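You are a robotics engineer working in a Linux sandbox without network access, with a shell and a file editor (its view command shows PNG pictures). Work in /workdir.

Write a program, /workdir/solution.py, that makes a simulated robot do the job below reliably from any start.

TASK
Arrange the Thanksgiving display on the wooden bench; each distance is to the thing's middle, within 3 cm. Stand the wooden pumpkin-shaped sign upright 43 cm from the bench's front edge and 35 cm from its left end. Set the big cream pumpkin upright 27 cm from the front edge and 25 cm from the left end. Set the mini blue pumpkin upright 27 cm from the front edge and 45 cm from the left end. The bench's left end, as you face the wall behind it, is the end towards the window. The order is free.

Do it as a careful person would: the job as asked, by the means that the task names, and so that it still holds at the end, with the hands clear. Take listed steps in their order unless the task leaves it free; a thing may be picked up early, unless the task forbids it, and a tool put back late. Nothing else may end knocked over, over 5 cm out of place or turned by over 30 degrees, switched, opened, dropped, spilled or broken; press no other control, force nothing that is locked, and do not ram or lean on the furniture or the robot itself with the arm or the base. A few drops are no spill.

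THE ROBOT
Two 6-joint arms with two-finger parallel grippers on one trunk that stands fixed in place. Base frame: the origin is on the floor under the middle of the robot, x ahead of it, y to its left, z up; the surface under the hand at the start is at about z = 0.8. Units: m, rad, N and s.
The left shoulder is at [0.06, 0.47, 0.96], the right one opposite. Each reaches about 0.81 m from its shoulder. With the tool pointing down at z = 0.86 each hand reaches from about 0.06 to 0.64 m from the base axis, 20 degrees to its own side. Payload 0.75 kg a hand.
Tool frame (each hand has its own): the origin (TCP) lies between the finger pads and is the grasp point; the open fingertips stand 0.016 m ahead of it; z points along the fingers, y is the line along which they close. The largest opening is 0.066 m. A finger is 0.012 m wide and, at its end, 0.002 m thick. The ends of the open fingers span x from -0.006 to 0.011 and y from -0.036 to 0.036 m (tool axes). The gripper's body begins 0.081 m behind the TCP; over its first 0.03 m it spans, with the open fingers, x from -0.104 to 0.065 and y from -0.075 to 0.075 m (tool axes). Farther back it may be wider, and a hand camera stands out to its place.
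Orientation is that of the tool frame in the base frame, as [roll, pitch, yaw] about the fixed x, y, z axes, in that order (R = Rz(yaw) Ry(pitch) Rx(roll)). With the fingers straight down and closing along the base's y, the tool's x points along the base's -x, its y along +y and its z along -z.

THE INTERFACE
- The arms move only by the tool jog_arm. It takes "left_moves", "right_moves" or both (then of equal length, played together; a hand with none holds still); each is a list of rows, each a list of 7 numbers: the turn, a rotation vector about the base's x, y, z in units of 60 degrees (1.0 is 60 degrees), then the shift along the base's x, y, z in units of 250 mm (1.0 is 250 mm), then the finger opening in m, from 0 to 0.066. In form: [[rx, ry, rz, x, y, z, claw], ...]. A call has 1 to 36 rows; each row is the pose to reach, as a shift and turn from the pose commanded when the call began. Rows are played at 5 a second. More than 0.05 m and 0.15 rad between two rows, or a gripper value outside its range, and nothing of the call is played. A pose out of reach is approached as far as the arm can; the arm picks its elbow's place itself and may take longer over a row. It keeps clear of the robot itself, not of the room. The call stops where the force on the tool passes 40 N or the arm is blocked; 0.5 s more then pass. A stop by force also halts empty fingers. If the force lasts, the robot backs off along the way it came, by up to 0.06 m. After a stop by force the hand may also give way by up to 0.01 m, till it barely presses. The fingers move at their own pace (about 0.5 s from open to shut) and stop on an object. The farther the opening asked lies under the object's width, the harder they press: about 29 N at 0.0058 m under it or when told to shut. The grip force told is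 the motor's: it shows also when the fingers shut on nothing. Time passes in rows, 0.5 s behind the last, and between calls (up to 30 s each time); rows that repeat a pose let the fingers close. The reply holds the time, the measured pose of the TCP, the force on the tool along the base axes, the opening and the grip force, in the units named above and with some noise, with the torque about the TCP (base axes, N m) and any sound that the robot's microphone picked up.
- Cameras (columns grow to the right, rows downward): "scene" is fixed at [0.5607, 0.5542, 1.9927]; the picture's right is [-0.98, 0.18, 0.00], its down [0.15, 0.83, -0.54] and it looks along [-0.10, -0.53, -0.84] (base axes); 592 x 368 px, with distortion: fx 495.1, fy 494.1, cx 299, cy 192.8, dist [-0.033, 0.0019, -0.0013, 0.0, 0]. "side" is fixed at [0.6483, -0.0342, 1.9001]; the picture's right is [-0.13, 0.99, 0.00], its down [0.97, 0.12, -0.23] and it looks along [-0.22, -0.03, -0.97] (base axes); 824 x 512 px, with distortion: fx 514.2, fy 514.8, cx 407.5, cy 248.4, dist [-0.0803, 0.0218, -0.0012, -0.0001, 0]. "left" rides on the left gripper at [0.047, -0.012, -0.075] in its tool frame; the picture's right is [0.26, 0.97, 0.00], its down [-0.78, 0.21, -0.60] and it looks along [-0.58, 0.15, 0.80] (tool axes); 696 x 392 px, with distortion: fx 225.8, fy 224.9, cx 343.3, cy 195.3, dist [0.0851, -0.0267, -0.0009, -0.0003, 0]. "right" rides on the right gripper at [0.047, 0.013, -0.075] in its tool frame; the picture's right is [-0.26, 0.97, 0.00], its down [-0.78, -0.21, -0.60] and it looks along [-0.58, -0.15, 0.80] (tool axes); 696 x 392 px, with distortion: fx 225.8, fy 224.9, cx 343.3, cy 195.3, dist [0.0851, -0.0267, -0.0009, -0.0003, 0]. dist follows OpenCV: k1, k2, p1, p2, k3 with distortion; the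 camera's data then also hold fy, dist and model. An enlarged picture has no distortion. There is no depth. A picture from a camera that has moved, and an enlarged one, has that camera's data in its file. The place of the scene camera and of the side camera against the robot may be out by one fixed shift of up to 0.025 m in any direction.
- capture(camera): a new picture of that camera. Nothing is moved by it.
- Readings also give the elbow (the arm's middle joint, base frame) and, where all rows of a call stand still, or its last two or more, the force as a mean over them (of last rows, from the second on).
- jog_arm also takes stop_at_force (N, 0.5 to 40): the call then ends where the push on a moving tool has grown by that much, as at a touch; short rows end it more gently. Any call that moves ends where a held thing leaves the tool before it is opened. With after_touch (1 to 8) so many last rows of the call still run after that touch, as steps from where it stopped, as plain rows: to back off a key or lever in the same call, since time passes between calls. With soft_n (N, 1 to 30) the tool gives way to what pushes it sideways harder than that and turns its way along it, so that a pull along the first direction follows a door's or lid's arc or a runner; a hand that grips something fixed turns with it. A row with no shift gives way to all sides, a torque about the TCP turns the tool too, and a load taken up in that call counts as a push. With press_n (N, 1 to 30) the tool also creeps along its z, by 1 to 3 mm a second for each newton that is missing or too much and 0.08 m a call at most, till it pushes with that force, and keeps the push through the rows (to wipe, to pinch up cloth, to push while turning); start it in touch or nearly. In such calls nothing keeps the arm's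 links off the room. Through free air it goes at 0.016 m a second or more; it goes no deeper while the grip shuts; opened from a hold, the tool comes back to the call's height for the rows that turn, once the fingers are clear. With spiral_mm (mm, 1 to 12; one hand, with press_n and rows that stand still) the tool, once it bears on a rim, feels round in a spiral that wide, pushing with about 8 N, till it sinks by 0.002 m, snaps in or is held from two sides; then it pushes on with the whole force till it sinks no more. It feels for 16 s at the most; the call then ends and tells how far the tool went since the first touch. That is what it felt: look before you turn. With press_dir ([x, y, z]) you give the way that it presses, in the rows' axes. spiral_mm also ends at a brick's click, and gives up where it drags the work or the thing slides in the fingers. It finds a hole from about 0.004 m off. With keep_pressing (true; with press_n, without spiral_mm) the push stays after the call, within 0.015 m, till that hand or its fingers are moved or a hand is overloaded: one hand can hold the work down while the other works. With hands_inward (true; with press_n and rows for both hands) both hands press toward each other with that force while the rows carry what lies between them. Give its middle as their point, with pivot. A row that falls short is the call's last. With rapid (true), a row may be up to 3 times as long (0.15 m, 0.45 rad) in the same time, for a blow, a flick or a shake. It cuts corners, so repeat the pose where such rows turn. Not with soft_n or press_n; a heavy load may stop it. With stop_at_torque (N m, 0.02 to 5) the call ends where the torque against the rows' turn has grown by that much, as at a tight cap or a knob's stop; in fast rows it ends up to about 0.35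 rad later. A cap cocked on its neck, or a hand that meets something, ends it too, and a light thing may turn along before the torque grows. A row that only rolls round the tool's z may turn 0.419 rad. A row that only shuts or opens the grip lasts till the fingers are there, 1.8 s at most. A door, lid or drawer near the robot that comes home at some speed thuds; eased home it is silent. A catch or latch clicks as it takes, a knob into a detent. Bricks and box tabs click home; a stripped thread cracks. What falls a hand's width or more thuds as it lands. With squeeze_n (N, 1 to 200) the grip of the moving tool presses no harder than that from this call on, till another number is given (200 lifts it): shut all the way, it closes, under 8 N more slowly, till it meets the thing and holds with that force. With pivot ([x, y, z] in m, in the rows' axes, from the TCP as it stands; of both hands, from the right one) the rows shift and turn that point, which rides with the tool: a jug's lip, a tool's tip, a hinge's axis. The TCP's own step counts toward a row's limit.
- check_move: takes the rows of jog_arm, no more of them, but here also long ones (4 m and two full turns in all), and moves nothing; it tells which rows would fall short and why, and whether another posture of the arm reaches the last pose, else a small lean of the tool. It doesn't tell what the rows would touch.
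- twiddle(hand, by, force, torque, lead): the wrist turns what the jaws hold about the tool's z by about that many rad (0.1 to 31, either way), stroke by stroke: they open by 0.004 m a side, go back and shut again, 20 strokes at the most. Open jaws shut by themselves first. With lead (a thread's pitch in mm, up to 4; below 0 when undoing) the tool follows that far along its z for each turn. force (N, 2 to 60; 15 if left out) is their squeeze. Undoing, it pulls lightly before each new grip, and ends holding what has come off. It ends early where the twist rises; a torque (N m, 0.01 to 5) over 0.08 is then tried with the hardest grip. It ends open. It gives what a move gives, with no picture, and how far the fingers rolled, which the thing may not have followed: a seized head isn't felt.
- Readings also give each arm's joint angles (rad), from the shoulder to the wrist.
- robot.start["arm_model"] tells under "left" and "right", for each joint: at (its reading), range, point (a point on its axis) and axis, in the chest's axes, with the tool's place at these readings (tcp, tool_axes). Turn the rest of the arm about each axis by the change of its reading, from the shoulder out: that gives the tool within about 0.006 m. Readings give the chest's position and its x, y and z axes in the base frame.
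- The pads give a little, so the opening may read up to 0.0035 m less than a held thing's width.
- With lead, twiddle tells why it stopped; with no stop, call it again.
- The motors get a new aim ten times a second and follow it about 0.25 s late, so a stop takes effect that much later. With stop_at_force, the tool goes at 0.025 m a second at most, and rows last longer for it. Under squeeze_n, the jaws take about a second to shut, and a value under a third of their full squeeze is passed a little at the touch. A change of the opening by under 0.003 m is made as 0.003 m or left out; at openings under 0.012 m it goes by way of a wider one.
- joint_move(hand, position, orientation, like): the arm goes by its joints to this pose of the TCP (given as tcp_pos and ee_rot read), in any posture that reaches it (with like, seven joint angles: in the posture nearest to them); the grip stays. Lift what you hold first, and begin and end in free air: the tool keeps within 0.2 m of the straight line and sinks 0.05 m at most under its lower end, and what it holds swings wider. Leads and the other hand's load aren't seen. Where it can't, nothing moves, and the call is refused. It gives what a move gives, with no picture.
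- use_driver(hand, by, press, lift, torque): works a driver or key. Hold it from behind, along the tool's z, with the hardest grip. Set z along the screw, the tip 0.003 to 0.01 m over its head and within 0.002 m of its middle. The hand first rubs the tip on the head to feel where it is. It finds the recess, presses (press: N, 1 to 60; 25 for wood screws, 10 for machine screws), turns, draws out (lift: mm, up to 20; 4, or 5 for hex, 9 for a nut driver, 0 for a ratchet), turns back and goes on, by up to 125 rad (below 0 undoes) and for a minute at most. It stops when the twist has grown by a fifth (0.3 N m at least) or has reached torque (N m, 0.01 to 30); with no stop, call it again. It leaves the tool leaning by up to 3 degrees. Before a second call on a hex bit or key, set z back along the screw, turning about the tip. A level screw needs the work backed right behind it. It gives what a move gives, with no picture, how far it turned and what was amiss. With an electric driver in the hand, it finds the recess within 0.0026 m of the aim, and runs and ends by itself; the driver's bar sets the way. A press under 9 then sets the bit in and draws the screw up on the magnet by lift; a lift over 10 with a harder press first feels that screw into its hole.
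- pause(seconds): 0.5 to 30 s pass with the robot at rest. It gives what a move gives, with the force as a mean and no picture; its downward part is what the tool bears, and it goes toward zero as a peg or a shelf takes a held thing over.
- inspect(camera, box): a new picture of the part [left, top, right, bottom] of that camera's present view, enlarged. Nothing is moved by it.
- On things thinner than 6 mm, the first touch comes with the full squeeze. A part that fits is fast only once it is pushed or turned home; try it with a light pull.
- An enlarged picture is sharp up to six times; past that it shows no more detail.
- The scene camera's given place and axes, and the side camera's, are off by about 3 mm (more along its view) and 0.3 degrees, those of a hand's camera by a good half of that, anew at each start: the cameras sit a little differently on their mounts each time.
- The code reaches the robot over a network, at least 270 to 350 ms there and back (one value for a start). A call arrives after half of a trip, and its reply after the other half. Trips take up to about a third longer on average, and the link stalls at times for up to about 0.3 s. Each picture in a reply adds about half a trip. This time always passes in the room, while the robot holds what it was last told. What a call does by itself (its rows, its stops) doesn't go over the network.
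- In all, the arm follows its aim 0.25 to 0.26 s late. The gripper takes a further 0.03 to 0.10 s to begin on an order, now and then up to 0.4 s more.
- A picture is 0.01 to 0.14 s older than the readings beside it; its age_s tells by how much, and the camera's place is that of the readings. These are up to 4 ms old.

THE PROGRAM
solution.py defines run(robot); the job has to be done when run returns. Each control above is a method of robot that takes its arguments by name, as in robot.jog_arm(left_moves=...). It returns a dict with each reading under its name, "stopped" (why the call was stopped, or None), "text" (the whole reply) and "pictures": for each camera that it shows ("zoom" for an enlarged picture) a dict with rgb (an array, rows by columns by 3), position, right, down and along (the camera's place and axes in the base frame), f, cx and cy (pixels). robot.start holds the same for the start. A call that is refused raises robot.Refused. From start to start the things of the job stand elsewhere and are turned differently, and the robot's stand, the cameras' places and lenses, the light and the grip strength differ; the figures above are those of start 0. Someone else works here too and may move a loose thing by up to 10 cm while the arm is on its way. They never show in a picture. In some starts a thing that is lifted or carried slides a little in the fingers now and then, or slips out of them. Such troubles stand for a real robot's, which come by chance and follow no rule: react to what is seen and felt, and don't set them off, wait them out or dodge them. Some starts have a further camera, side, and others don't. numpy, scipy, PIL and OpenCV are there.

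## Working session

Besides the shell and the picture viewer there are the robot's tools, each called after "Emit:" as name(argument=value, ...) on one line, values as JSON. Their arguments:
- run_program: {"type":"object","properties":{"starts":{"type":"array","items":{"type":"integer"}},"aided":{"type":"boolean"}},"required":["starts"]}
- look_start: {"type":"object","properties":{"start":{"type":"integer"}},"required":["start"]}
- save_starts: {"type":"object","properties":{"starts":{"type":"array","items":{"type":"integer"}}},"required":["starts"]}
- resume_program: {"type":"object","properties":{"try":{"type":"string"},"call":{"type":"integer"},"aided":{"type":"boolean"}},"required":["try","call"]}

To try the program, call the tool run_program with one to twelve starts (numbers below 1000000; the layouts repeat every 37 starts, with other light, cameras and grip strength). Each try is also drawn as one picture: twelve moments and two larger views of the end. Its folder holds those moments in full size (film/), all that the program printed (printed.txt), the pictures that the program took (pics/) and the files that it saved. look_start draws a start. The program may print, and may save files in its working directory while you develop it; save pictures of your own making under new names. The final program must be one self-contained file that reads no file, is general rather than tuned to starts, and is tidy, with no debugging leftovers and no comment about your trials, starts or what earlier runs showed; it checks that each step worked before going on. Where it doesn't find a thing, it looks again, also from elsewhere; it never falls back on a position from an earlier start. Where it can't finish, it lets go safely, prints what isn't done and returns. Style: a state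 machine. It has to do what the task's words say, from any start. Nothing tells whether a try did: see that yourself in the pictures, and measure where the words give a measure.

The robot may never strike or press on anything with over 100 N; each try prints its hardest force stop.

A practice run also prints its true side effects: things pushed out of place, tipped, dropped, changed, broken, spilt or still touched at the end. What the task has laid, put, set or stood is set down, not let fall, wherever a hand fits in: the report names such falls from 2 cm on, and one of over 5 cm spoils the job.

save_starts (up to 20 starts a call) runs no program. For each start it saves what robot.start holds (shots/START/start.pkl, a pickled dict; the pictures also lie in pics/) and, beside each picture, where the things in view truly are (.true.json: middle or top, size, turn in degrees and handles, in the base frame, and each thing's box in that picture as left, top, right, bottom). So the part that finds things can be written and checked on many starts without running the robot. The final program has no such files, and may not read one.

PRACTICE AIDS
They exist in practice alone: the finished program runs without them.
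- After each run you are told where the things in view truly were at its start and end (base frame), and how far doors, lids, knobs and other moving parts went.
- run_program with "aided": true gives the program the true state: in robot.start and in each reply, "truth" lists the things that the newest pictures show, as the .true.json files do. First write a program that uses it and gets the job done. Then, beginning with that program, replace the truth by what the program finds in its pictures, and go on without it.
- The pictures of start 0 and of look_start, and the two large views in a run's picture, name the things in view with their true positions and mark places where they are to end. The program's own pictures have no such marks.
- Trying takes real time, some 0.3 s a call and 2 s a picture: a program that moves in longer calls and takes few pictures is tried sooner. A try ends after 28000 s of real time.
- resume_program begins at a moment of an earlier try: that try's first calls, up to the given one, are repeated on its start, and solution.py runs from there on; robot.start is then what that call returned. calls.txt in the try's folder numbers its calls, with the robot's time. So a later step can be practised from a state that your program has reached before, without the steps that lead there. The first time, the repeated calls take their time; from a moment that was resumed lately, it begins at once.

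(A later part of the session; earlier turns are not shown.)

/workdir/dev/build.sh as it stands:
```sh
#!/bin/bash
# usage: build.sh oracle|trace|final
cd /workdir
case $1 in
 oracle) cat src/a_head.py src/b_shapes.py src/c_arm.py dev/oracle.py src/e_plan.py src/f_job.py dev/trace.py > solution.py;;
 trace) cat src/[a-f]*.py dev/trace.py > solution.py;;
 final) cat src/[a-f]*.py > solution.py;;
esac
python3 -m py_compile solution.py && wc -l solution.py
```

```bash
cd /workdir && cat src/d3_eyes.py src/e_plan.py
```

```text
# -------------------------------------------------------------------------------- eyes

ALL_ROUND = np.radians(np.arange(0, 360, 8))


class Eyes:
    """Keeps the poses of the bench and the things up to date, in the frame of the fixed cameras."""

    def __init__(self, link, arms, things):
        self.link, self.arms, self.things = link, arms, things
        pictures = link.reading["pictures"]
        self.mounts = {name: Unknown(camera_pose(pictures[name]), 0.012, 0.3)
                       for name in ("scene", "side") if name in pictures}
        self.wood = {}  # the bench's colour in each camera
        self.views = {}  # the latest view of each fixed camera
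        self.bench = None
        for camera in self.mounts:
            self.fixed_view(camera, pictures[camera])
        for arm in arms:
            self.hand_view(arm)

    def developed(self, camera, view):
        if camera not in self.wood:
            self.wood[camera] = view.wood_colour()
        view.develop(self.wood[camera])
        return view

    def fixed_view(self, camera, picture):
        mount = self.mounts[camera]
        view = View(picture, mount.shared_with(camera_pose(picture), mount.pivot))
        for arm in self.arms:
            view.hide_arm(arm)
        return self.developed(camera, view)

    def fixed_views(self):
        self.views = {camera: self.fixed_view(camera, self.link.picture(camera)) for camera in self.mounts}
        return list(self.views.values())

    def enlarged_views(self, thing):
        middle, views = thing.pose.outer(thing.shape.middle[None]), []
        for camera, view in self.views.items():
            centre, half = view.project(middle), thing.shape.extent * view.scale(middle)
            box = np.vstack([centre - half, centre + half]).clip(0, view.size)
            picture = view.shows(centre).all() and self.link.enlargement(camera, box.ravel())
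            if picture:
                views.append(self.fixed_view(camera, picture))
        return views

    def hand_view(self, arm, hand=None):
        """A view from the hand, whose true pose is the given unknown or else near its reading."""
        picture = self.link.picture(arm.side)
        hand = hand or Unknown(arm.tool, 0.012, 3)
        camera = arm.tool.inverse() @ camera_pose(picture)
        view = View(picture, hand.shared_with(hand.prior @ camera, hand.pivot))
        view.hide_fingers(camera, arm.opening)
        return self.developed(arm.side, view)

    def blockers(self, thing):
        return [(other.shape.distance, other.pose) for other in self.things
                if other is not thing and other.pose is not None]

    def survey(self, hand_views):
        """Fits cameras, bench and things to each other; true if both edges were found."""
        views = self.fixed_views() + hand_views
        sightings = {edge: [edge.sight(view) for view in views] for edge in (FRONT_EDGE, LEFT_EDGE)}
        if not all(any(found) for found in sightings.values()):
            return False
        front, left = (next(filter(None, found))[0].body.pose for found in sightings.values())
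        bodies = dict.fromkeys(sightings, Unknown.standing(Pose.standing(front.place[0], left.place[1], 0.0), turn=3))
        for thing in self.things:
            found = [outlines for outlines in (sight([view], thing) for view in views) if outlines]
            if found:
                pose = max(found, key=support)[0].body.pose
                sightings[thing.shape] = [outlines for outlines in found if agree(outlines[0].body.pose, pose, 0.08)]
                bodies[thing.shape] = Unknown.standing(pose, turn=thing.shape.shows_heading * 30)
        unknowns = list(dict.fromkeys([*bodies.values(), *(view.mount for view in views)]))
        adjust([replace(outline, body=bodies[shape]) for shape, found in sightings.items()
                for outlines in found for outline in outlines], unknowns)
        for reach in (0.006, 0.003):
            outlines = [outline for shape, body in bodies.items() for outline in trace(views, shape, body, reach)]
            adjust(outlines, unknowns)
        self.bench = bodies[FRONT_EDGE].pose
        return True

    def look(self):
        """Finds the things with the fixed cameras; true if one is not where it was."""
        self.fixed_views()
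        return self.locate(self.things)

    def locate(self, things):
        """Finds these things in the latest fixed views; true if one is not where it was."""
        moved = False
        for thing in things:
            outlines = sight(self.views.values(), thing, self.blockers(thing))
            thing.seen = bool(outlines)
            if outlines:
                moved |= thing.pose is None or not agree(outlines[0].body.pose, thing.pose, 0.015)
                thing.pose = outlines[0].body.pose
        return moved

    def look_from(self, arm):
        """Looks with a hand's camera for the things that the fixed cameras miss."""
        view = self.hand_view(arm)
        known = [(edge.sight(view), self.bench) for edge in (FRONT_EDGE, LEFT_EDGE)]
        known += [(sight([view], thing), thing.pose) for thing in self.things if thing.seen]
        adjust([replace(outline, body=Unknown(pose, 0, 0)) for outlines, pose in known for outline in outlines or []
                if abs(wrap(outline.body.pose.yaw - pose.yaw)) < 0.5], [view.mount])
        for thing in self.things:
            outlines = not thing.seen and sight([view], thing, self.blockers(thing))
            if outlines:
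                thing.seen = True
                if thing.pose is None or not agree(outlines[0].body.pose, thing.pose, TOLERANCE):
                    thing.pose = outlines[0].body.pose

    def study(self, thing):
        """Finds which way the stem points, in enlarged pictures."""
        views = self.enlarged_views(thing) if thing.shape.by_stem else []
        shape, blockers = thing.shape, self.blockers(thing)
        if not views:
            return
        mark = thing.pose.outer(shape.mark[None])[0]
        yaw = thing.pose.yaw if shape.shows_heading else best_heading(views, shape, mark, ALL_ROUND, blockers).yaw
        highest = 0.3
        for turn, doubt in ((0, 0), (np.pi, 0.04 * shape.shows_heading)):
            body = Unknown.standing(marked_at(shape, mark, yaw + turn))
            score = support(fit(views, shape, body, blockers)) - doubt
            score += np.mean([shape.ornament(view, body.pose) for view in views])
            if score > highest:
                thing.pose, highest = body.pose, score


class Guide:
    """Follows one thing from the hand's way in until it is let go.

    A hand truly lies a centimetre or two and some degrees from where it reads. That error
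    is measured against the thing, and taken out of every pose that the arm is sent to.
    """

    def __init__(self, eyes, arm, thing, grip):
        self.eyes, self.arm, self.thing, self.shape = eyes, arm, thing, thing.shape
        self.grip = self.taken = grip  # the tool's pose in the thing's axes: now, and as it took hold
        self.shift, self.twist = np.zeros(3), np.eye(3)  # the error, in base axes and in tool axes
        self.locked = False

    @property
    def tool(self):
        return Pose(self.arm.tool.place + self.shift, self.arm.tool.axes @ self.twist)

    @tool.setter
    def tool(self, true):
        self.shift, self.twist = true.place - self.arm.tool.place, self.arm.tool.axes.T @ true.axes

    @property
    def load(self):
        return self.tool @ self.grip.inverse()

    def aim(self, pose):
        """What the arm must read for the hand to have its grip on the thing at this pose."""
        tool = pose @ self.grip
        return Pose(tool.place - self.shift, tool.axes @ self.twist.T)

    def likely_shifts(self, view):
        """Shifts of the hand, across its camera's view, that put the thing's mark on a patch of its colour."""
        expected = self.thing.pose.outer(self.shape.mark[None])[0]
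        around = expected + grid(*[np.arange(-0.06, 0.06, 0.002)] * 2) @ view.camera.axes[:, :2].T
        shifts = [expected - mark for mark in blobs(view, self.shape, around, 2)]
        return [shift for shift in shifts if np.linalg.norm(shift) < 0.05]

    def look_ahead(self):
        """Measures the hand against the standing thing; false if that is not where it should be."""
        hand = Unknown(self.tool, 0.004, 1.5) if self.locked else Unknown(self.tool, 0.012, 3)
        view = self.eyes.hand_view(self.arm, hand)
        shifts = [np.zeros(3)] + ([] if self.locked else self.likely_shifts(view))
        depths = np.outer([0, -0.01, 0.01], view.camera.axes[:, 2])
        fits = []
        for start in (shift + depth for shift in shifts for depth in depths):
            hand.error[:] = np.r_[start, 0, 0, 0]
            body = Unknown(self.thing.pose, 0, [0, 0, self.shape.heading_doubt])
            outlines = fit([view], self.shape, body, mounts=[hand], reaches=(0.012, 0.007, 0.004, 0.003, 0.002))
            mark = body.pose.outer(self.shape.mark[None])
            coloured = self.locked or view.blob_scores(self.shape.colour, mark, self.shape.mark_radius)[0] > 0.25
            fits.append((coloured * support(outlines) - 0.004 * hand.surprise, hand.pose, body.pose))
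        score, tool, pose = max(fits, key=merit)
        self.locked = score > 0.2
        if self.locked:
            self.tool, self.thing.pose = tool, pose
        return self.locked

    def look_at_load(self):
        """Measures the held thing in the fingers and over the bench; false if it has slid or is lost."""
        lean = 2 if self.shape.shows_heading else 0.5
        view = self.eyes.hand_view(self.arm, Unknown(self.tool, 0, 0))
        unslid, fits = self.tool @ self.taken.inverse(), []
        for drop in (0, 0.007, 0.014):
            body = Unknown(unslid.shifted(-drop * UP), 0.003 + drop / 3, lean, self.tool.place)
            outlines = fit([view], self.shape, body, reaches=(0.01 + drop / 2, 0.01, 0.006, 0.004, 0.002))
            fits.append((support(outlines) - 0.04 * (drop > 0), body.pose))
        score, pose = max(fits, key=merit)
        if score > 0.2:
            self.grip = pose.inverse() @ self.tool
        views = self.eyes.fixed_views()
        body = Unknown(self.load, [0.004, 0.004, 0.003 if len(views) > 1 else 0.001], lean, self.tool.place)
        if support(fit(views, self.shape, body, self.eyes.blockers(self.thing), reaches=(0.008, 0.005, 0.003))) > 0.4:
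            self.tool = body.pose @ self.grip
        self.thing.pose = self.load
        return score > 0.2 and np.linalg.norm(self.grip.place - self.taken.place) < 0.01

    def find_load(self):
        """Searches widely, with all cameras at once, for a load that has slid and may lean on the bench."""
        hand = Unknown(self.tool, 0.003, 1)
        views = [self.eyes.hand_view(self.arm, hand), *self.eyes.fixed_views()]
        unslid, fits = self.tool @ self.taken.inverse(), []
        swings = [-0.1, 0, 0.1] if self.shape.shows_heading else [0]
        for drop, deeper, swing in grid([0, 0.016], [-0.012, 0, 0.016], swings):
            body = Unknown(unslid, 0.012, 5 if self.shape.shows_heading else 1, self.tool.place)
            body.error[:] = np.r_[-drop * UP - deeper * self.tool.axes[:, 2] * [1, 1, 0], swing * unslid.axes[:, 0]]
            hand.error[:] = 0
            outlines = fit(views, self.shape, body, self.eyes.blockers(self.thing), [hand],
                           reaches=(0.015, 0.01, 0.006, 0.004, 0.003))
            doubt = 0.005 * (body.surprise + hand.surprise) + ramp(body.pose.tilt, 0.17, 0.4)
            fits.append((support(outlines) - doubt, hand.pose, body.pose))
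        score, tool, pose = max(fits, key=merit)
        if score > 0.3:
            self.tool, self.grip = tool, pose.inverse() @ tool
        self.thing.pose, self.taken = self.load, self.grip


# ---------------------------------------------------------------------------- planning

STAND_OFF = 0.09  # the hand comes in along its fingers from this far


@dataclass
class Plan:
    """One arm takes a thing with one grip and carries it along a route."""
    thing: Thing
    arm: Arm
    grip: Pose
    route: Pose
    done: bool = False

    @property
    def run(self):
        """The travel from the route's start to each of its poses."""
        return np.r_[0, np.cumsum(travel(self.route[:-1], self.route[1:]))]


def travel(first, second):
    """How far apart standing poses are, with a turn counted as the way of a point 0.1 m out."""
    return np.linalg.norm(second.place - first.place, axis=-1) + 0.1 * np.abs(wrap(second.yaw - first.yaw))


def crowding(clearance, roomy):
    """Cost of passing close to something."""
    return np.where(clearance > 0.004, 4 * ramp(-clearance, -roomy, 0) ** 3, np.inf)


class Planner:
    """Chooses the arm, the grip, the heading and the route that keep most room to spare."""
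    RELAY_COST = 3.0
    MAX_STOPS = 4
    # Places (x, y) where a thing may be set down in between, with the turn that it is given.
    STOPS = grid(np.arange(0.34, 0.63, 0.055), np.arange(-0.15, 0.16, 0.05), np.radians([-50, -25, 0, 15, 30, 50]))

    def __init__(self, arms, bench, thing, things):
        self.arms, self.bench, self.thing, self.shape = arms, bench, thing, thing.shape
        self.others = [(t.shape, t.pose) for t in things if t is not thing and t.pose is not None]
        self.reserved = [(t.shape, t.at_goal(bench.yaw)) for t in things
                         if t is not thing and isinstance(t.shape, Pumpkin)]
        grips = self.shape.grips
        own = (self.shape.distance(grips.tools.outer(GRIPPER[:, :3])) - GRIPPER[:, 3]).min(-1)
        self.grips, self.own_costs = grips.tools, grips.costs + crowding(own - 0.006, 0.015)

    def setbacks(self, arm):
        """Cost of each grip for being like one with which this arm did not get through."""
        angles = [Rotation.from_matrix(self.grips.axes @ plan.grip.axes.T).magnitude()
                  for plan in self.thing.plans if plan.arm is arm and not plan.done]
        return sum(0.5 + np.exp(-(angle / 0.25) ** 2) for angle in angles)

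    def drawing_in(self, first, second):
        """Cost of shortening a long arm's span under a heavy load: its friction then reads as a collision."""
        shortening = np.maximum(first, 0.49) - np.maximum(second, 0.49)
        return 250 * ramp(self.shape.mass, 0.3, 0.5) * np.maximum(shortening, 0)

    def thing_clearance(self, poses, obstacles):
        clearance = np.ones(poses.place.shape[:-1])
        for shape, pose in obstacles:
            mine = shape.distance(pose.inner(poses.outer(self.shape.skin)))
            theirs = self.shape.distance(poses.inverse().outer(pose.outer(shape.skin)))
            clearance = np.minimum(clearance, np.minimum(mine.min(-1), theirs.min(-1)))
        return clearance

    def hand_clearance(self, arm, tools):
        centres, radii = arm.balls(tools, self.shape.grips.wide)
        clearance = np.ones(tools.place.shape[:-1])
        for shape, pose in self.others:
            clearance = np.minimum(clearance, (shape.distance(pose.inner(centres)) - radii).min(-1))
        return clearance

    def grip_costs(self, arm, poses):
        """The cost of going in to and out of every grip (columns) at every pose (rows)."""
        tools = poses[:, None] @ self.grips[None]
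        costs = arm.strain(tools) + self.own_costs + self.setbacks(arm) / 2
        fine = np.isfinite(costs)
        tools = tools[fine]
        near = tools.backed(STAND_OFF)
        high = arm.above(near)
        way = [tools, tools.backed(STAND_OFF / 2), near]
        way += [near.shifted(k * (high.place - near.place)) for k in (0.33, 0.67, 1)]
        costs[fine] += 0.3 * np.max([arm.strain(pose) for pose in way], axis=0)
        costs[fine] += crowding(np.min([self.hand_clearance(arm, pose) for pose in way], axis=0), 0.05)
        return costs

    def route(self, arm, grip, end):
        """The best curve from where the thing stands to the end pose, and what it costs."""
        start = self.thing.pose
        share, angle, size = grid([0.1, 0.5, 0.9], np.radians(np.arange(0, 360, 45)), [0, 0.08, 0.16, 0.3]).T
        bends = start.place + share[:, None] * (end.place - start.place) + size[:, None] * aimed(angle, 0.0)[..., 0]

        def curve(bend, count):
            t = np.linspace(0, 1, count)[:, None]
            place = (1 - t) ** 2 * start.place + 2 * t * (1 - t) * bend[..., None, :] + t ** 2 * end.place
            return Pose.standing(place[..., 0], place[..., 1], start.yaw + t[:, 0] * wrap(end.yaw - start.yaw))

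        curves = curve(bends, 24)
        tools = curves @ grip
        clearance = np.minimum(self.thing_clearance(curves, self.others), self.hand_clearance(arm, tools))
        clearance += np.maximum(0.008 - clearance[:, :1], 0)
        depth = self.bench.inner(curves.place)[..., 0]
        costs = arm.strain(tools) + 3 * crowding(clearance, 0.06)
        costs += 100 * np.maximum(np.minimum(depth[:, :1], 0.12) - depth, 0)
        costs += 100 * np.maximum(depth - np.maximum(depth[:, :1], 0.46), 0)
        costs[np.abs(np.diff(arm.joints(tools), axis=1)).max((1, 2)) > 0.4] = np.inf
        costs = costs.mean(1) + 5 * np.linalg.norm(np.diff(curves.place, axis=1), axis=-1).sum(1)
        spans = arm.span(tools)
        costs += self.drawing_in(spans[:, :-1], spans[:, 1:]).sum(1) - self.drawing_in(spans[:, 0], spans[:, -1])
        return curve(bends[np.argmin(costs)], 1000), costs.min()

    def plan(self, aside):
        """The cheapest way to the goal, directly or by way of a stop, or else just aside; or None."""
        start = self.thing.pose
        goals = self.thing.at_goal(start.yaw + np.radians(np.arange(-180, 180, 5)))
        x, y, turn = self.STOPS[np.hypot(*(self.STOPS[:, :2] - start.place[:2]).T) > 0.05].T
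        stops = Pose.standing(x, y, start.yaw + turn)
        ends = Pose(np.vstack([goals.place, stops.place]), np.vstack([goals.axes, stops.axes]))
        final = np.arange(len(ends.place)) < len(goals.place)
        turns = 0.6 * wrap(ends.yaw[:, None] - np.r_[start.yaw, goals.yaw]) ** 2

        # These tables run over arms, end poses and grips.
        room = crowding(self.thing_clearance(ends, self.others), 0.05) * 2
        room[final] += 2 * crowding(self.thing_clearance(goals, self.reserved), 0.05)
        at_end = np.array([self.grip_costs(arm, ends) for arm in self.arms]) + room[:, None]
        at_start = np.array([self.grip_costs(arm, start[None]) for arm in self.arms])
        spans = np.array([arm.span(ends[:, None] @ self.grips[None]) for arm in self.arms])
        first_spans = np.array([arm.span(start @ self.grips) for arm in self.arms])[:, None]
        costs = at_start + at_end + turns[:, :1] + self.drawing_in(first_spans, spans)
        carries = sum(plan.done for plan in self.thing.plans)
        for stop in np.flatnonzero(~final):
            if carries >= self.MAX_STOPS:
                costs[:, stop] = np.inf
            elif aside:
                costs[:, stop] += crowding(self.thing_clearance(ends[stop], self.reserved), 0.1)
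            else:
                onward = at_end[:, stop, None] + at_end[:, final] + turns[stop, 1:, None]
                onward += self.drawing_in(spans[:, stop, None], spans[:, final])
                costs[:, stop] += self.RELAY_COST * (1 + carries) + onward.min()

        best, lowest = None, np.inf
        for flat in np.argsort(costs, axis=None)[:200:4]:
            side, end, index = np.unravel_index(flat, costs.shape)
            if costs[side, end, index] + 0.5 >= lowest:
                break
            grip = self.grips[index]
            route, cost = self.route(self.arms[side], grip, ends[end])
            if costs[side, end, index] + cost < lowest:
                best = Plan(self.thing, self.arms[side], grip, route)
                lowest = costs[side, end, index] + cost
        return best
```

```bash
cd /workdir && cat src/f_job.py; cat dev/trace.py
```

```text
# ----------------------------------------------------------------------- state machine

class Job:
    """Each state does one step, checks it, and returns the next state."""
    GOOD_ENOUGH = 0.014  # a thing measured farther than this from its place is moved again
    LIFT = 0.014  # things are carried so low that a slip does no harm
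    LEAN = np.radians(2.5)
    MAX_TRIES = 12
    # Places (x, y) with azimuth and pitch from which the left hand's camera overlooks the bench.
    LOOKOUTS = [((0.24, 0.2), -15, 90), ((0.33, 0.16), -75, 90), ((0.32, 0.13), -15, 90), ((0.36, 0.15), -25, 72),
                ((0.46, 0.26), -15, 85)]

    def __init__(self, robot):
        self.link = Link(robot)
        self.arms = [Arm(self.link, side) for side in ("left", "right")]
        self.things = [Thing(name, SHAPES[name]) for name in PLACES]
        self.eyes = Eyes(self.link, self.arms, self.things)
        self.plan = self.guide = None
        self.legs = 0  # legs of the route that may still be tried
        self.opening = OPEN  # of the fingers, as they took hold

    def run(self):
        state = self.survey
        while state:
            state = state()

    # Steps that several states share.

    def holding(self):
        low, high = self.plan.thing.shape.grips.held
        return low < self.plan.arm.opening < high

    def lookouts(self, arm):
        """Brings the hand to one lookout after the other."""
        arm.grip(OPEN, 0.4)
        for (x, y), azimuth, pitch in self.LOOKOUTS:
            place = np.array([x, y * arm.outward, CLEAR_HEIGHT + 0.02])
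            if arm.swing(Pose.pointing(place, azimuth * arm.outward, pitch)):
                yield

    def load_secure(self):
        return abs(self.plan.arm.opening - self.opening) < 0.0025 and self.guide.look_at_load()

    def touches_down(self):
        self.guide.look_at_load()
        return self.guide.load.place[2] < TOP + 0.004

    def steer(self, pose, within):
        """Brings the held thing upright to the pose, going by the cameras; false if the hold is lost."""
        for _ in range(4):
            now = self.guide.load
            if np.linalg.norm(now.place - pose.place) < within and now.tilt < self.LEAN:
                break
            self.plan.arm.line(self.guide.aim(pose), 0.04)
            if not self.load_secure():
                return False
        return True

    # The states.

    def survey(self):
        """Finds the bench's edges, and from them where each thing belongs."""
        self.arms[1].swing(self.arms[1].rest)
        views = []
        for arm in self.arms:
            views += [self.eyes.hand_view(arm) for _ in self.lookouts(arm)]
            arm.swing(arm.rest)
            if self.eyes.survey(views):
                break
        if self.eyes.bench is None:
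            return self.finish
        for thing in self.things:
            from_front, from_left = PLACES[thing.name]
            thing.goal = self.eyes.bench.outer(np.array([[from_front, -from_left, 0.0]]))[0]
        return self.inspect

    def inspect(self):
        """Measures all things with both hands out of the way."""
        self.eyes.look()
        return self.choose if all(thing.seen for thing in self.things) else self.search

    def search(self):
        """Looks with the hands' cameras for what the fixed ones do not show."""
        for arm in self.arms:
            if not all(thing.seen for thing in self.things):
                for _ in self.lookouts(arm):
                    self.eyes.look_from(arm)
                    if all(thing.seen for thing in self.things):
                        break
                arm.swing(arm.rest)
        fallen = self.plan and not self.plan.thing.seen  # then it may lie anywhere in the way
        return self.finish if fallen else self.choose

    def choose(self):
        """Plans the next move; if the things block each other, one is moved aside."""
        due = [thing for thing in self.things
               if thing.seen and thing.miss > self.GOOD_ENOUGH and len(thing.plans) < self.MAX_TRIES]
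        for aside in (False, True):
            for thing in due:
                if not (aside and thing.miss < TOLERANCE):
                    self.eyes.study(thing)
                    self.plan = Planner(self.arms, self.eyes.bench, thing, self.things).plan(aside)
                    if self.plan:
                        thing.plans.append(self.plan)
                        return self.approach
        return self.finish

    def approach(self):
        """Comes down in front of the grip, and turns back if anything was moved meanwhile."""
        arm, thing = self.plan.arm, self.plan.thing
        near = (thing.pose @ self.plan.grip).backed(STAND_OFF)
        arm.grip(thing.shape.grips.wide, 0.4)
        if not arm.swing(arm.above(near)) or self.eyes.look():
            return self.park
        return self.align if arm.line(near, 0.1) and not self.eyes.look() else self.rise

    def align(self):
        """Closes in on the grip under the hand camera's guidance."""
        arm, thing = self.plan.arm, self.plan.thing
        guide = self.guide = Guide(self.eyes, arm, thing, self.plan.grip)
        if not guide.look_ahead():
            return self.rise
        for back in (0.05, 0.025):
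            if not arm.line(guide.aim(thing.pose).backed(back), 0.06) or not guide.look_ahead():
                return self.withdraw
        return self.take if arm.settle(guide.aim(thing.pose), 0.04) else self.withdraw

    def take(self):
        arm, thing, guide = self.plan.arm, self.plan.thing, self.guide
        if not guide.look_ahead():
            return self.withdraw
        if np.linalg.norm(guide.aim(thing.pose).place - arm.tool.place) > 0.003:
            arm.settle(guide.aim(thing.pose), 0.03)
        guide.grip = guide.taken = thing.pose.inverse() @ guide.tool
        arm.grip(thing.shape.grips.tight, 1.2)
        self.opening = arm.opening
        return self.lift if self.holding() else self.release

    def lift(self):
        arm = self.plan.arm
        arm.load = self.plan.thing.shape.mass
        arm.line(arm.tool.shifted(self.LIFT * UP), 0.03)
        self.legs = self.plan.run[-1] // self.plan.thing.shape.leg + 6
        return self.carry if self.load_secure() else self.level

    def carry(self):
        """Follows the next leg of the route, as long as the load is secure and its neighbours stay put."""
        plan, guide = self.plan, self.guide
        others = [thing for thing in self.things if thing is not plan.thing]
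        route = plan.route.shifted(self.LIFT * UP)
        here = np.argmin(travel(route, guide.load))
        self.legs -= 1
        if self.legs < 0 or not self.steer(route[here], 0.008) or self.eyes.locate(others):
            return self.level
        left = plan.run[-1] - plan.run[here]
        if left > 0.005:
            legs = np.ceil(left / guide.shape.leg)
            leg = route[here:np.searchsorted(plan.run, plan.run[here] + left / legs) + 1]
            arrived = plan.arm.join(guide.aim(leg), 0.05) and legs == 1
            if not self.load_secure():
                return self.level
            if not arrived:
                return self.carry
        plan.done = self.steer(route[-1].shifted(-0.004 * UP), 0.006)
        return self.set_down if plan.done else self.level

    def level(self):
        """After a carry was cut short, brings the load upright over its foot, or it would topple when let go."""
        for _ in range(5):
            if not self.holding():
                return self.get_clear
            self.guide.find_load()
            load = self.guide.load
            if load.tilt < self.LEAN:
                break
            height = np.clip(load.outer(self.guide.shape.skin)[:, 2].min() - TOP, 0.002, self.LIFT)
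            self.plan.arm.line(self.guide.aim(load.upright().shifted(height * UP)), 0.03)
        return self.set_down

    def set_down(self):
        """Lowers the load until the hand falls short of its aim, which shows that the bench bears it."""
        arm = self.plan.arm
        tool, short = arm.tool, 0.0
        most = 0.1 * arm.reach(tool) ** 2  # the arm gives this much when it presses with some 15 N
        for _ in range(12):
            if not self.holding():
                return self.get_clear
            if short > most or short > 0.005 and self.touches_down():
                break
            height = arm.tool.place[2] - 0.006
            if arm.line(tool.shifted((height - tool.place[2]) * UP), 0.02):
                short += arm.tool.place[2] - height
            else:
                short = 0.0
        arm.unload(short)
        return self.release

    def get_clear(self):
        """The load has left the fingers but may lean on one: they ease it upright, and rise before they open."""
        arm, guide = self.plan.arm, self.guide
        arm.load, arm.sag = 0.0, min(arm.sag, arm.SAG)
        for _ in range(3):
            guide.find_load()
            if guide.load.tilt < self.LEAN:
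                break
            arm.line(arm.tool.shifted((guide.aim(guide.load.upright()).place - arm.tool.place) * [1, 1, 0]), 0.02)
        arm.grip(min(arm.opening + 0.012, OPEN))
        arm.retreat(arm.tool.shifted(0.03 * UP), 0.03)
        return self.release

    def release(self):
        thing = self.plan.thing
        thing.pose = self.guide.load.upright()
        self.plan.arm.grip(thing.shape.grips.wide, 1.6)
        return self.withdraw

    def withdraw(self):
        arm = self.plan.arm
        return self.rise if arm.retreat(arm.tool.backed(STAND_OFF).shifted(0.01 * UP), 0.06) else self.stuck

    def rise(self):
        arm = self.plan.arm
        return self.park if arm.retreat(arm.above(arm.tool), 0.12) else self.stuck

    def park(self):
        self.plan.arm.swing(self.plan.arm.rest)
        return self.inspect

    def stuck(self):
        """The open hand cannot get away; forcing it would only knock things over."""
        print(f"Not done: the {self.plan.arm.side} hand is blocked near the {self.plan.thing.name}.")
        return self.finish

    def finish(self):
        """Tells what is not done."""
        if self.eyes.bench is None:
            print("Not done: the bench's edges were not found, so nothing was moved.")
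            return
        for thing in self.things:
            if not thing.seen:
                print(f"Not done: the {thing.name} was not found standing upright.")
            elif thing.miss > TOLERANCE:
                print(f"Not done: the {thing.name} stands {100 * thing.miss:.0f} cm from its place.")


def run(robot):
    Job(robot).run()


# ---- development tracing
import pickle, time
np.set_printoptions(precision=3,suppress=True,linewidth=220)
KEY={'cream':90,'mini':30,'wooden':0}
def truth_pose(t):
    k=t['name'].split()[0]; yaw=np.radians(t['yaw']+KEY[k]); P=Pose.standing(t['centre'][0],t['centre'][1],yaw)
    return P.shifted(P.axes@[0,.013,0]) if k=='wooden' else P
class Spy:
    def __init__(s,robot):
        s.r=robot; s.start=robot.start; s.Refused=robot.Refused; s.T={}; s.log=[]; s.jogs=[]; s.last=robot.start; s.tag=''; s.n=0; s.shown={}; s.note(robot.start); s.job=None
    def note(s,r):
        for t in r.get('truth') or []:
            k=t['name'].split()[0]
            if (k in KEY and t['centre'][0]<.8) or k=='decorating': s.T[k]=t
    def diff(s):
        o=''
        for k in KEY:
            if k in s.T:
                t=s.T[k]; v=np.r_[t['centre'],t['yaw']/1000,t['tilt']/1000]
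                if k not in s.shown or np.abs(v-s.shown[k]).max()>.0015:
                    s.shown[k]=v; o+=f" [{k} {np.array(t['centre'])} y{t['yaw']:.0f} t{t['tilt']:.0f}]"
        return o
    def jog_arm(s,**kw):
        p=s.job and s.job.plan
        if INJECT and s.tag=='carry' and p.thing.name in INJECT and not hasattr(p,'hit') and sum(hasattr(q,'hit') for q in p.thing.plans)<4:
            k=list(kw)[0]; rows=np.array(kw[k]); rng=np.random.default_rng(s.n+int(1e4*s.start['left_tcp_pos'][0]))
            if np.linalg.norm(rows[-1,3:5])*.25>.015 and rng.random()<.7:
                p.hit=1; a=rng.integers(0,max(1,len(rows)//2-1)); m=rng.integers(1,4); c=p.arm.opening+rng.uniform(.0005,.004)
                rows[a:a+m,6]=c; kw={k:rows.tolist()}; print(f'INJECT rows {a}+{m} of {len(rows)} claw {c*1e3:.1f} move',np.round(rows[-1,3:6]*250))
        r=s.r.jog_arm(**kw); s.n+=1; s.last=r; s.note(r); h=list(kw)[0][:-6]
        s.jogs.append(dict(n=s.n,tag=s.tag,side=h,rows=kw[h+'_moves'],r={k:v for k,v in r.items() if k not in('pictures','truth')},truth=dict(s.T),thing=s.job.plan.thing.name if s.job and s.job.plan else None))
        extra=[l for l in r['text'].split('\n') if l and not l.startswith(('left','right','chest','time','stop'))]
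        print(f"{s.n} {r['time_s']:.0f}s {s.tag} {h[0].upper()}",np.array(r[h+'_tcp_pos']),f"w{r[h+'_grip_width']*1e3:.1f} F{np.linalg.norm(r[h+'_wrist_force']):.0f} Fz{r[h+'_wrist_force'][2]:.0f}",(r['stopped'] or '')[:90],extra or '',s.diff())
        return r
    def keep(s,r,cam,key):
        s.n+=1; s.note(r); d=s.diff()
        if d: print(f'{s.n}    pic {cam}',d)
        s.log.append(dict(n=s.n,tag=s.tag,cam=cam,zoom=key=='zoom',pic=r['pictures'][key],truth=dict(s.T),last={k:v for k,v in s.last.items() if k not in('pictures','truth')},
            thing=s.job.plan.thing.name if s.job and s.job.plan else None)); return r
    def capture(s,camera): return s.keep(s.r.capture(camera=camera),camera,camera)
    def inspect(s,camera,box): return s.keep(s.r.inspect(camera=camera,box=box),camera,'zoom')
def vs(spy,thing,pose):
    k=thing.name.split()[0]
    if k not in spy.T: return ''
    t=spy.T[k]; tp=truth_pose(t); dz=t['centre'][2]-{'cream':.856,'mini':.830,'wooden':.922}[k]
    mid=pose.outer(thing.shape.middle[None])[0]-tp.outer(thing.shape.middle[None])[0]-dz*UP
    return f"est-true {np.round(mid*1e3).astype(int)} yaw {np.degrees(wrap(pose.yaw-tp.yaw)):.0f} z {(pose.place[2]-TOP)*1e3:.0f}/{dz*1e3:.0f} tilt {np.degrees(pose.tilt):.0f}/{t['tilt']:.0f}"
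_support=support; SUP=[]
def support(o):
    SUP.append(_support(o)); return SUP[-1]
def hook(cls,name,after):
    f=getattr(cls,name)
    def g(self,*a,**k):
        r=f(self,*a,**k); after(self,r,*a); return r
    setattr(cls,name,g)
def err(g): return f"E {np.round(g.shift*1e3).astype(int)} {np.round(np.degrees(Rotation.from_matrix(g.tool.axes@g.arm.tool.axes.T).as_rotvec()),1)}"
hook(Guide,'look_ahead',lambda g,r: print('     ahead',r,f'{max(SUP[-3:]):.2f}',err(g),vs(g.eyes.link.robot,g.thing,g.thing.pose),'off',np.round(g.arm.tool.inner(g.aim(g.thing.pose).place)*1e3,1)))
hook(Guide,'look_at_load',lambda g,r: print('     load',f'{max(SUP[-4:-1]):.2f} {SUP[-1]:.2f}',err(g),vs(g.eyes.link.robot,g.thing,g.load),'grip',np.round(g.grip.place*1e3).astype(int),f'slid {np.linalg.norm(g.grip.place-g.taken.place)*1e3:.0f}','' if r else 'INSECURE'))
hook(Guide,'find_load',lambda g,r: print('     find',f'{max(SUP[-18:]):.2f}',err(g),vs(g.eyes.link.robot,g.thing,g.load),'lean',np.round(np.degrees(g.load.axes[2,:2]),1),'grip',np.round(g.grip.place*1e3).astype(int)))
def looked(e,r,*a):
    print('     look',r,' | '.join(f"{t.name[0]} {'' if t.seen else 'UNSEEN'} {vs(e.link.robot,t,t.pose)[9:].split(' z')[0] if t.pose else ''}" for t in e.things))
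hook(Eyes,'locate',lambda e,r,*a: (r or e.link.robot.tag=='inspect' or not all(t.seen for t in e.things)) and looked(e,r)); hook(Eyes,'look_from',looked)
hook(Eyes,'study',lambda e,r,t: print('     study',t.name,f'{SUP[-1]:.2f}',vs(e.link.robot,t,t.pose)))
def surveyed(e,r,*a):
    T=e.link.robot.T; L=T.get('decorating',{}).get('centre',[0,0])[1]+1.01; o=''
    for t in e.things:
        ol=r and sight(e.views.values(),t); k=t.name.split()[0]
        if ol and k in T: o+=f" {k[0]}{np.round((e.bench.inner(ol[0].body.pose.place)[:2]-truth_pose(T[k]).place[:2]+[.2,L])*1e3).astype(int)}"
    print('     survey',r,r and f'{e.bench.place[:2]} {np.degrees(e.bench.yaw):.1f}',f'L{L:.2f} errs',o)
hook(Eyes,'survey',surveyed)
def run(robot):
    spy=Spy(robot)
    if NO_SIDE: spy.start={**spy.start,'pictures':{k:v for k,v in spy.start['pictures'].items() if k!='side'}}
    job=Job(spy); spy.job=job
    state=job.survey
    try:
        while state:
            spy.tag=state.__name__; t0=time.process_time()
            if spy.tag=='approach':
                p=job.plan; tools=p.route@p.grip; az=np.degrees(np.arctan2(tools.axes[:,1,1],tools.axes[:,0,1]))-90
                print(f'PLAN {p.thing.name} {p.arm.side} final={np.linalg.norm(p.route[-1].place-p.thing.goal)<.02} pitch {np.degrees(np.arcsin(-tools.axes[0,2,2])):.0f} az {az[0]:.0f}>{az[-1]:.0f} rel {np.degrees(wrap(np.radians(az[0])-p.route[0].yaw)):.0f} D {np.linalg.norm(p.arm.wrist(tools),axis=1).max():.3f} to',p.route[-1].place[:2],f'yaw {np.degrees(p.route[-1].yaw):.0f}')
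            state=state()
    finally:
        L=spy.T.get('decorating',{}).get('centre',[0,0])[1]+1.01
        G={'cream':(.47,L-.25),'wooden':(.63,L-.35),'mini':(.47,L-.45)}
        print(' '*2500)
        print('END',' '.join(f"{k} {np.round((np.array(spy.T[k]['centre'][:2])-G[k])*1e3).astype(int)} t{spy.T[k]['tilt']:.0f}" for k in G if k in spy.T),'tries',[len(t.plans) for t in job.things])
        pickle.dump(({k:v for k,v in spy.start.items() if k not in('pictures','truth')},spy.jogs),open('jogs.pkl','wb'))
        if SAVE_LOG: pickle.dump(spy.log,open('log.pkl','wb'))
SAVE_LOG=True
INJECT=()
NO_SIDE=False
```

```bash
cd /workdir && dev/build.sh trace && tail -3 solution.py && df -h /workdir | tail -1 && du -sh runs && ls runs | tail -5
```

```text
1571 solution.py
SAVE_LOG=True
INJECT=()
NO_SIDE=False
/dev/vda        252G   21G   62G  25% /
19G	runs
028_start3119
028_start3120
028_start3121
028_start3122
028_start3123
```

Emit:
run_program(starts=[3124,3125,3126,3127,3128,3129,3130,3131,3132,3133,3134,3135], aided=true)

```text
start 3124: the program did not end by itself; ended at 394 s after 254 calls; force stops 0; side effects: none; picture: runs/029_start3124/film.png
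truly, at the start (base frame, m): wooden pumpkin sign middle [0.515, -0.19, 0.922], turned 0.0 degrees; decorating bench middle [0.666, -0.64, 0.4], turned 0.0 degrees; cream pumpkin middle [0.271, -0.013, 0.856], turned -172.0 degrees; mini pumpkin middle [0.287, -0.171, 0.83], turned 51.0 degrees; tall foam gourd middle [0.35, -1.0, 0.869], turned 0.0 degrees
truly, at the end (base frame, m): wooden pumpkin sign middle [0.632, 0.013, 0.922], turned 15.0 degrees; decorating bench middle [0.666, -0.64, 0.4], turned 0.0 degrees; cream pumpkin middle [0.47, 0.12, 0.856], turned -166.0 degrees; mini pumpkin middle [0.287, -0.171, 0.83], turned 51.0 degrees
truly, parts that move: left bench drawer slides from 0 (shut) to 360 (open) mm: 0 at the start, 0 to 0 on the way, 0 at the end
0.52 E [ 6 10  1] [-1.3 -0.1  2.3] est-true [-1  3  3] yaw 1 z 13/10 tilt 0/2 grip [-13   0 224] slid 3 
213 339s carry L [ 0.491 -0.037  1.038] w22.0 F11 Fz-5    [wooden [ 0.513 -0.039  0.933] y14 t2]
     load 0.57 0.50 E [ 8 10  0] [-1.4 -0.6  2.5] est-true [0 3 3] yaw 1 z 14/11 tilt 0/2 grip [-11   0 224] slid 2 
217 343s carry L [ 0.511 -0.027  1.04 ] w22.0 F7 Fz-6    [wooden [ 0.534 -0.029  0.935] y14 t2]
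     load 0.61 0.46 E [ 8 11  0] [-1.8 -0.5  2.7] est-true [1 4 2] yaw 1 z 15/13 tilt 0/2 grip [-12   0 224] slid 3 
221 347s carry L [ 0.531 -0.019  1.038] w22.0 F7 Fz-6    [wooden [ 0.553 -0.021  0.933] y14 t2]
     load 0.60 0.48 E [ 8 11  0] [-2.3 -0.6  2.7] est-true [1 4 2] yaw 1 z 13/11 tilt 1/2 grip [-11   0 224] slid 2 
225 351s carry L [ 0.551 -0.009  1.04 ] w22.0 F7 Fz-6    [wooden [ 0.572 -0.012  0.935] y14 t2]
     load 0.59 0.43 E [ 7 12 -1] [-2.2 -0.7  2.5] est-true [1 4 2] yaw 1 z 15/13 tilt 0/2 grip [-11   0 224] slid 1 
229 355s carry L [ 0.57  -0.001  1.039] w22.0 F7 Fz-7    [wooden [ 0.591 -0.003  0.935] y14 t2]
     load 0.56 0.41 E [ 6 12  0] [-2.1 -0.7  2.2] est-true [1 5 2] yaw 1 z 15/13 tilt 0/2 grip [-12   1 224] slid 2 
233 359s carry L [0.589 0.008 1.038] w22.0 F7 Fz-6    [wooden [0.61  0.006 0.933] y15 t2]
     load 0.61 0.40 E [ 5 11  1] [-1.5 -0.9  2.4] est-true [1 5 3] yaw 0 z 14/11 tilt 0/2 grip [-14  -1 226] slid 5 
237 363s carry L [0.608 0.015 1.038] w22.0 F8 Fz-7    [wooden [0.628 0.013 0.933] y14 t2]
     load 0.57 0.31 E [ 5 11  1] [-1.5 -0.9  2.4] est-true [-1  5  4] yaw 1 z 15/11 tilt 1/2 grip [-11  -1 225] slid 3 
241 367s set_down L [0.607 0.015 1.03 ] w22.0 F8 Fz-8    [wooden [0.628 0.014 0.926] y14 t2]
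242 369s set_down L [0.608 0.016 1.028] w22.0 F17 Fz-9    [wooden [0.628 0.014 0.924] y15 t1]
243 371s set_down L [0.609 0.015 1.027] w22.0 F6 Fz-3   
     load 0.60 0.41 E [ 5 12  1] [-2.  -0.8  2.6] est-true [1 5 3] yaw 0 z 4/1 tilt 1/1 grip [-13  -1 225] slid 4 
247 374s set_down L [0.609 0.015 1.027] w22.0 F12 Fz-1    [wooden [0.63  0.013 0.923] y15 t1]
248 378s release L [0.609 0.013 1.028] w55.8 F14 Fz-2    [wooden [0.632 0.013 0.922] y15 t1]
249 382s withdraw L [0.528 0.042 1.069] w55.8 F6 Fz-1   
250 384s rise L [0.528 0.042 1.1  ] w55.8 F3 Fz-3   
251 388s park L [0.495 0.482 1.103] w55.8 F15 Fz3   
252 393s park L [0.298 0.56  1.105] w55.8 F2 Fz1   
     look False c  [ 0 -1  0] yaw 2 | w  [0 2 0] yaw 1 | m  [-1 -1  0] yaw -81
     study mini pumpkin 0.81 est-true [-1 -1  0] yaw -81 z 0/0 tilt 0/0

start 3125: the program ran to its end; ended at 494 s after 288 calls; force stops 0; side effects: none; picture: runs/029_start3125/film.png
truly, at the start (base frame, m): wooden pumpkin sign middle [0.604, -0.139, 0.922], turned 0.0 degrees; decorating bench middle [0.666, -0.64, 0.4], turned 0.0 degrees; cream pumpkin middle [0.357, 0.041, 0.856], turned -34.0 degrees; mini pumpkin middle [0.355, -0.096, 0.83], turned -21.0 degrees
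truly, at the end (base frame, m): wooden pumpkin sign middle [0.626, 0.014, 0.922], turned 11.0 degrees; decorating bench middle [0.666, -0.64, 0.4], turned 0.0 degrees; cream pumpkin middle [0.469, 0.122, 0.856], turned -1.0 degrees; mini pumpkin middle [0.469, -0.082, 0.83], turned -26.0 degrees
                                                                                                                                                                                                                                                                                                                                                                                                                                                                                                                                                                                                                                                                                                                                                                                                                                                                                                                                                                                                                                                                                                                                                                                                                                                                                                                                                                                                                                                                                                                                                                                                                                                                                                                                                                                                                                                                                                                                                                                                                                                                                                                                                                                    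                                                                                                                                                                                                                                                                                                                                        
END cream [-1  2] t0 wooden [-4 -6] t1 mini [-1 -2] t0 tries [2, 3, 1]

start 3126: the program ran to its end; ended at 541 s after 334 calls; force stops 0; side effects: none; picture: runs/029_start3126/film.png
truly, at the start (base frame, m): wooden pumpkin sign middle [0.66, -0.115, 0.922], turned 0.0 degrees; decorating bench middle [0.666, -0.64, 0.4], turned 0.0 degrees; cream pumpkin middle [0.357, 0.094, 0.856], turned -162.0 degrees; mini pumpkin middle [0.351, -0.12, 0.83], turned 82.0 degrees; tall foam gourd middle [0.35, -1.0, 0.869], turned 0.0 degrees
truly, at the end (base frame, m): wooden pumpkin sign middle [0.632, 0.009, 0.922], turned 21.0 degrees; decorating bench middle [0.666, -0.64, 0.4], turned 0.0 degrees; cream pumpkin middle [0.466, 0.122, 0.856], turned -150.0 degrees; mini pumpkin middle [0.468, -0.08, 0.83], turned 87.0 degrees
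truly, parts that move: left bench drawer slides from 0 (shut) to 360 (open) mm: 0 at the start, 0 to 0 on the way, 0 at the end
                                                                                                                                                                                                                                                                                                                                                                                                                                                                                                                                                                                                                                                                                                                                                                                                                                                                                                                                                                                                                                                                                                                                                                                                                                                                                                                                                                                                                                                                                                                                                                                                                                                                                                                                                                                                                                                                                                                                                                                                                                                                                                                                                                                                                                                                                                                                                               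                                                                                                                                                           
END cream [-4  2] t0 wooden [  2 -11] t1 mini [-2  0] t0 tries [2, 3, 1]

start 3127: the program ran to its end; ended at 388 s after 241 calls; force stops 1, the hardest at 40 N; side effects: none; picture: runs/029_start3127/film.png
truly, at the start (base frame, m): wooden pumpkin sign middle [0.602, -0.142, 0.922], turned 0.0 degrees; decorating bench middle [0.666, -0.69, 0.4], turned 0.0 degrees; cream pumpkin middle [0.352, 0.053, 0.856], turned -89.0 degrees; mini pumpkin middle [0.362, -0.097, 0.83], turned 36.0 degrees; tall foam gourd middle [0.35, -1.05, 0.869], turned 0.0 degrees; middle bench drawer middle [0.407, -0.69, 0.669], slid to 0.0 (shut 0.0, open 0.36)
truly, at the end (base frame, m): wooden pumpkin sign middle [0.631, -0.04, 0.922], turned 30.0 degrees; decorating bench middle [0.666, -0.69, 0.4], turned 0.0 degrees; cream pumpkin middle [0.465, 0.071, 0.856], turned -110.0 degrees; mini pumpkin middle [0.465, -0.129, 0.83], turned 31.0 degrees
truly, parts that move: middle bench drawer slides from 0 (shut) to 360 (open) mm: 0 at the start, 0 to 0 on the way, 0 at the end; left bench drawer slides from 0 (shut) to 360 (open) mm: 0 at the start, 0 to 0 on the way, 0 at the end
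                                                                                                                                                                                                                                                                                                                                                                                                                                                                                                                                                                                                                                                                                                                                                                                                                                                                                                                                                                                                                                                                                                                                                                                                                                                                                                                                                                                                                                                                                                                                                                                                                                                                                                                                                                                                                                                                                                                                                                                                                                                                                                                                                                                                                                                                                                                                                                                                                                                                                                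                          
END cream [-5  1] t0 wooden [  1 -10] t1 mini [-5  1] t0 tries [1, 1, 2]

start 3128: the program ran to its end; ended at 710 s after 462 calls; force stops 0; side effects: none; picture: runs/029_start3128/film.png
truly, at the start (base frame, m): wooden pumpkin sign middle [0.576, -0.188, 0.922], turned 0.0 degrees; decorating bench middle [0.666, -0.64, 0.4], turned 0.0 degrees; cream pumpkin middle [0.298, -0.004, 0.856], turned 93.0 degrees; mini pumpkin middle [0.293, -0.19, 0.83], turned 65.0 degrees; tall foam gourd middle [0.35, -1.0, 0.869], turned 0.0 degrees; left bench drawer middle [0.407, -0.027, 0.669], slid to 0.0 (shut 0.0, open 0.36); tall foam gourd middle [0.35, -1.151, 0.869], turned 0.0 degrees; fabric maple leaf middle [0.515, -1.063, 0.8], its own corners [[0.556, -1.049, 0.8], [0.478, -1.039, 0.8], [0.469, -1.083, 0.8], [0.554, -1.094, 0.8]], 100% lying open
truly, at the end (base frame, m): wooden pumpkin sign middle [0.631, 0.016, 0.922], turned 18.0 degrees; decorating bench middle [0.666, -0.64, 0.4], turned 0.0 degrees; cream pumpkin middle [0.468, 0.119, 0.856], turned 92.0 degrees; mini pumpkin middle [0.473, -0.077, 0.83], turned 66.0 degrees
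truly, parts that move: left bench drawer slides from 0 (shut) to 360 (open) mm: 0 at the start, 0 to 0 on the way, 0 at the end
                                                                                                                                                                                                                                                                                                                                                                                                                                                                                                                                                                                                                                                                                                                                                                                                                                                                                                                                                                                                                                                                                                                                                                                                                                                                                                                                                                                                                                                                                                                                                                                                                                                                                                                                                                                                                                                                                                                                                                                                                                                                                                                                                                                                                                                                                                                                                               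                                                                                                                                                               
END cream [-2 -1] t0 wooden [ 1 -4] t1 mini [3 3] t0 tries [2, 5, 1]

start 3129: the program ran to its end; ended at 714 s after 438 calls; force stops 0; side effects: none; picture: runs/029_start3129/film.png
truly, at the start (base frame, m): wooden pumpkin sign middle [0.542, -0.26, 0.922], turned 0.0 degrees; decorating bench middle [0.666, -0.64, 0.4], turned 0.0 degrees; cream pumpkin middle [0.328, -0.087, 0.856], turned 59.0 degrees; mini pumpkin middle [0.34, -0.272, 0.83], turned 105.0 degrees; left bench drawer middle [0.407, -0.027, 0.669], slid to 0.0 (shut 0.0, open 0.36)
truly, at the end (base frame, m): wooden pumpkin sign middle [0.634, 0.015, 0.922], turned 15.0 degrees; decorating bench middle [0.666, -0.64, 0.4], turned 0.0 degrees; cream pumpkin middle [0.467, 0.124, 0.856], turned 74.0 degrees; mini pumpkin middle [0.47, -0.083, 0.83], turned 112.0 degrees
truly, parts that move: left bench drawer slides from 0 (shut) to 360 (open) mm: 0 at the start, 0 to 0 on the way, 0 at the end
                                                                                                                                                                                                                                                                                                                                                                                                                                                                                                                                                                                                                                                                                                                                                                                                                                                                                                                                                                                                                                                                                                                                                                                                                                                             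                                                                                                                                                                                                                                                                                                                                                                                                                                                                                                                                                                                                                                                                                                                                                                                                                                                                                                                                                                                                                                                                                                                                                                                                                                                               
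END cream [-3  4] t0 wooden [ 4 -5] t1 mini [ 0 -3] t0 tries [1, 5, 1]

start 3130: the program ran to its end; ended at 497 s after 299 calls; force stops 0; side effects: none; picture: runs/029_start3130/film.png
truly, at the start (base frame, m): wooden pumpkin sign middle [0.583, -0.153, 0.922], turned 0.0 degrees; decorating bench middle [0.666, -0.64, 0.4], turned 0.0 degrees; cream pumpkin middle [0.372, 0.023, 0.856], turned -175.0 degrees; mini pumpkin middle [0.374, -0.162, 0.83], turned -72.0 degrees; left bench drawer middle [0.407, -0.027, 0.669], slid to 0.0 (shut 0.0, open 0.36)
truly, at the end (base frame, m): wooden pumpkin sign middle [0.627, 0.014, 0.922], turned 9.0 degrees; decorating bench middle [0.666, -0.64, 0.4], turned 0.0 degrees; cream pumpkin middle [0.471, 0.124, 0.856], turned -153.0 degrees; mini pumpkin middle [0.468, -0.08, 0.83], turned -71.0 degrees
truly, parts that move: left bench drawer slides from 0 (shut) to 360 (open) mm: 0 at the start, 0 to 0 on the way, 0 at the end
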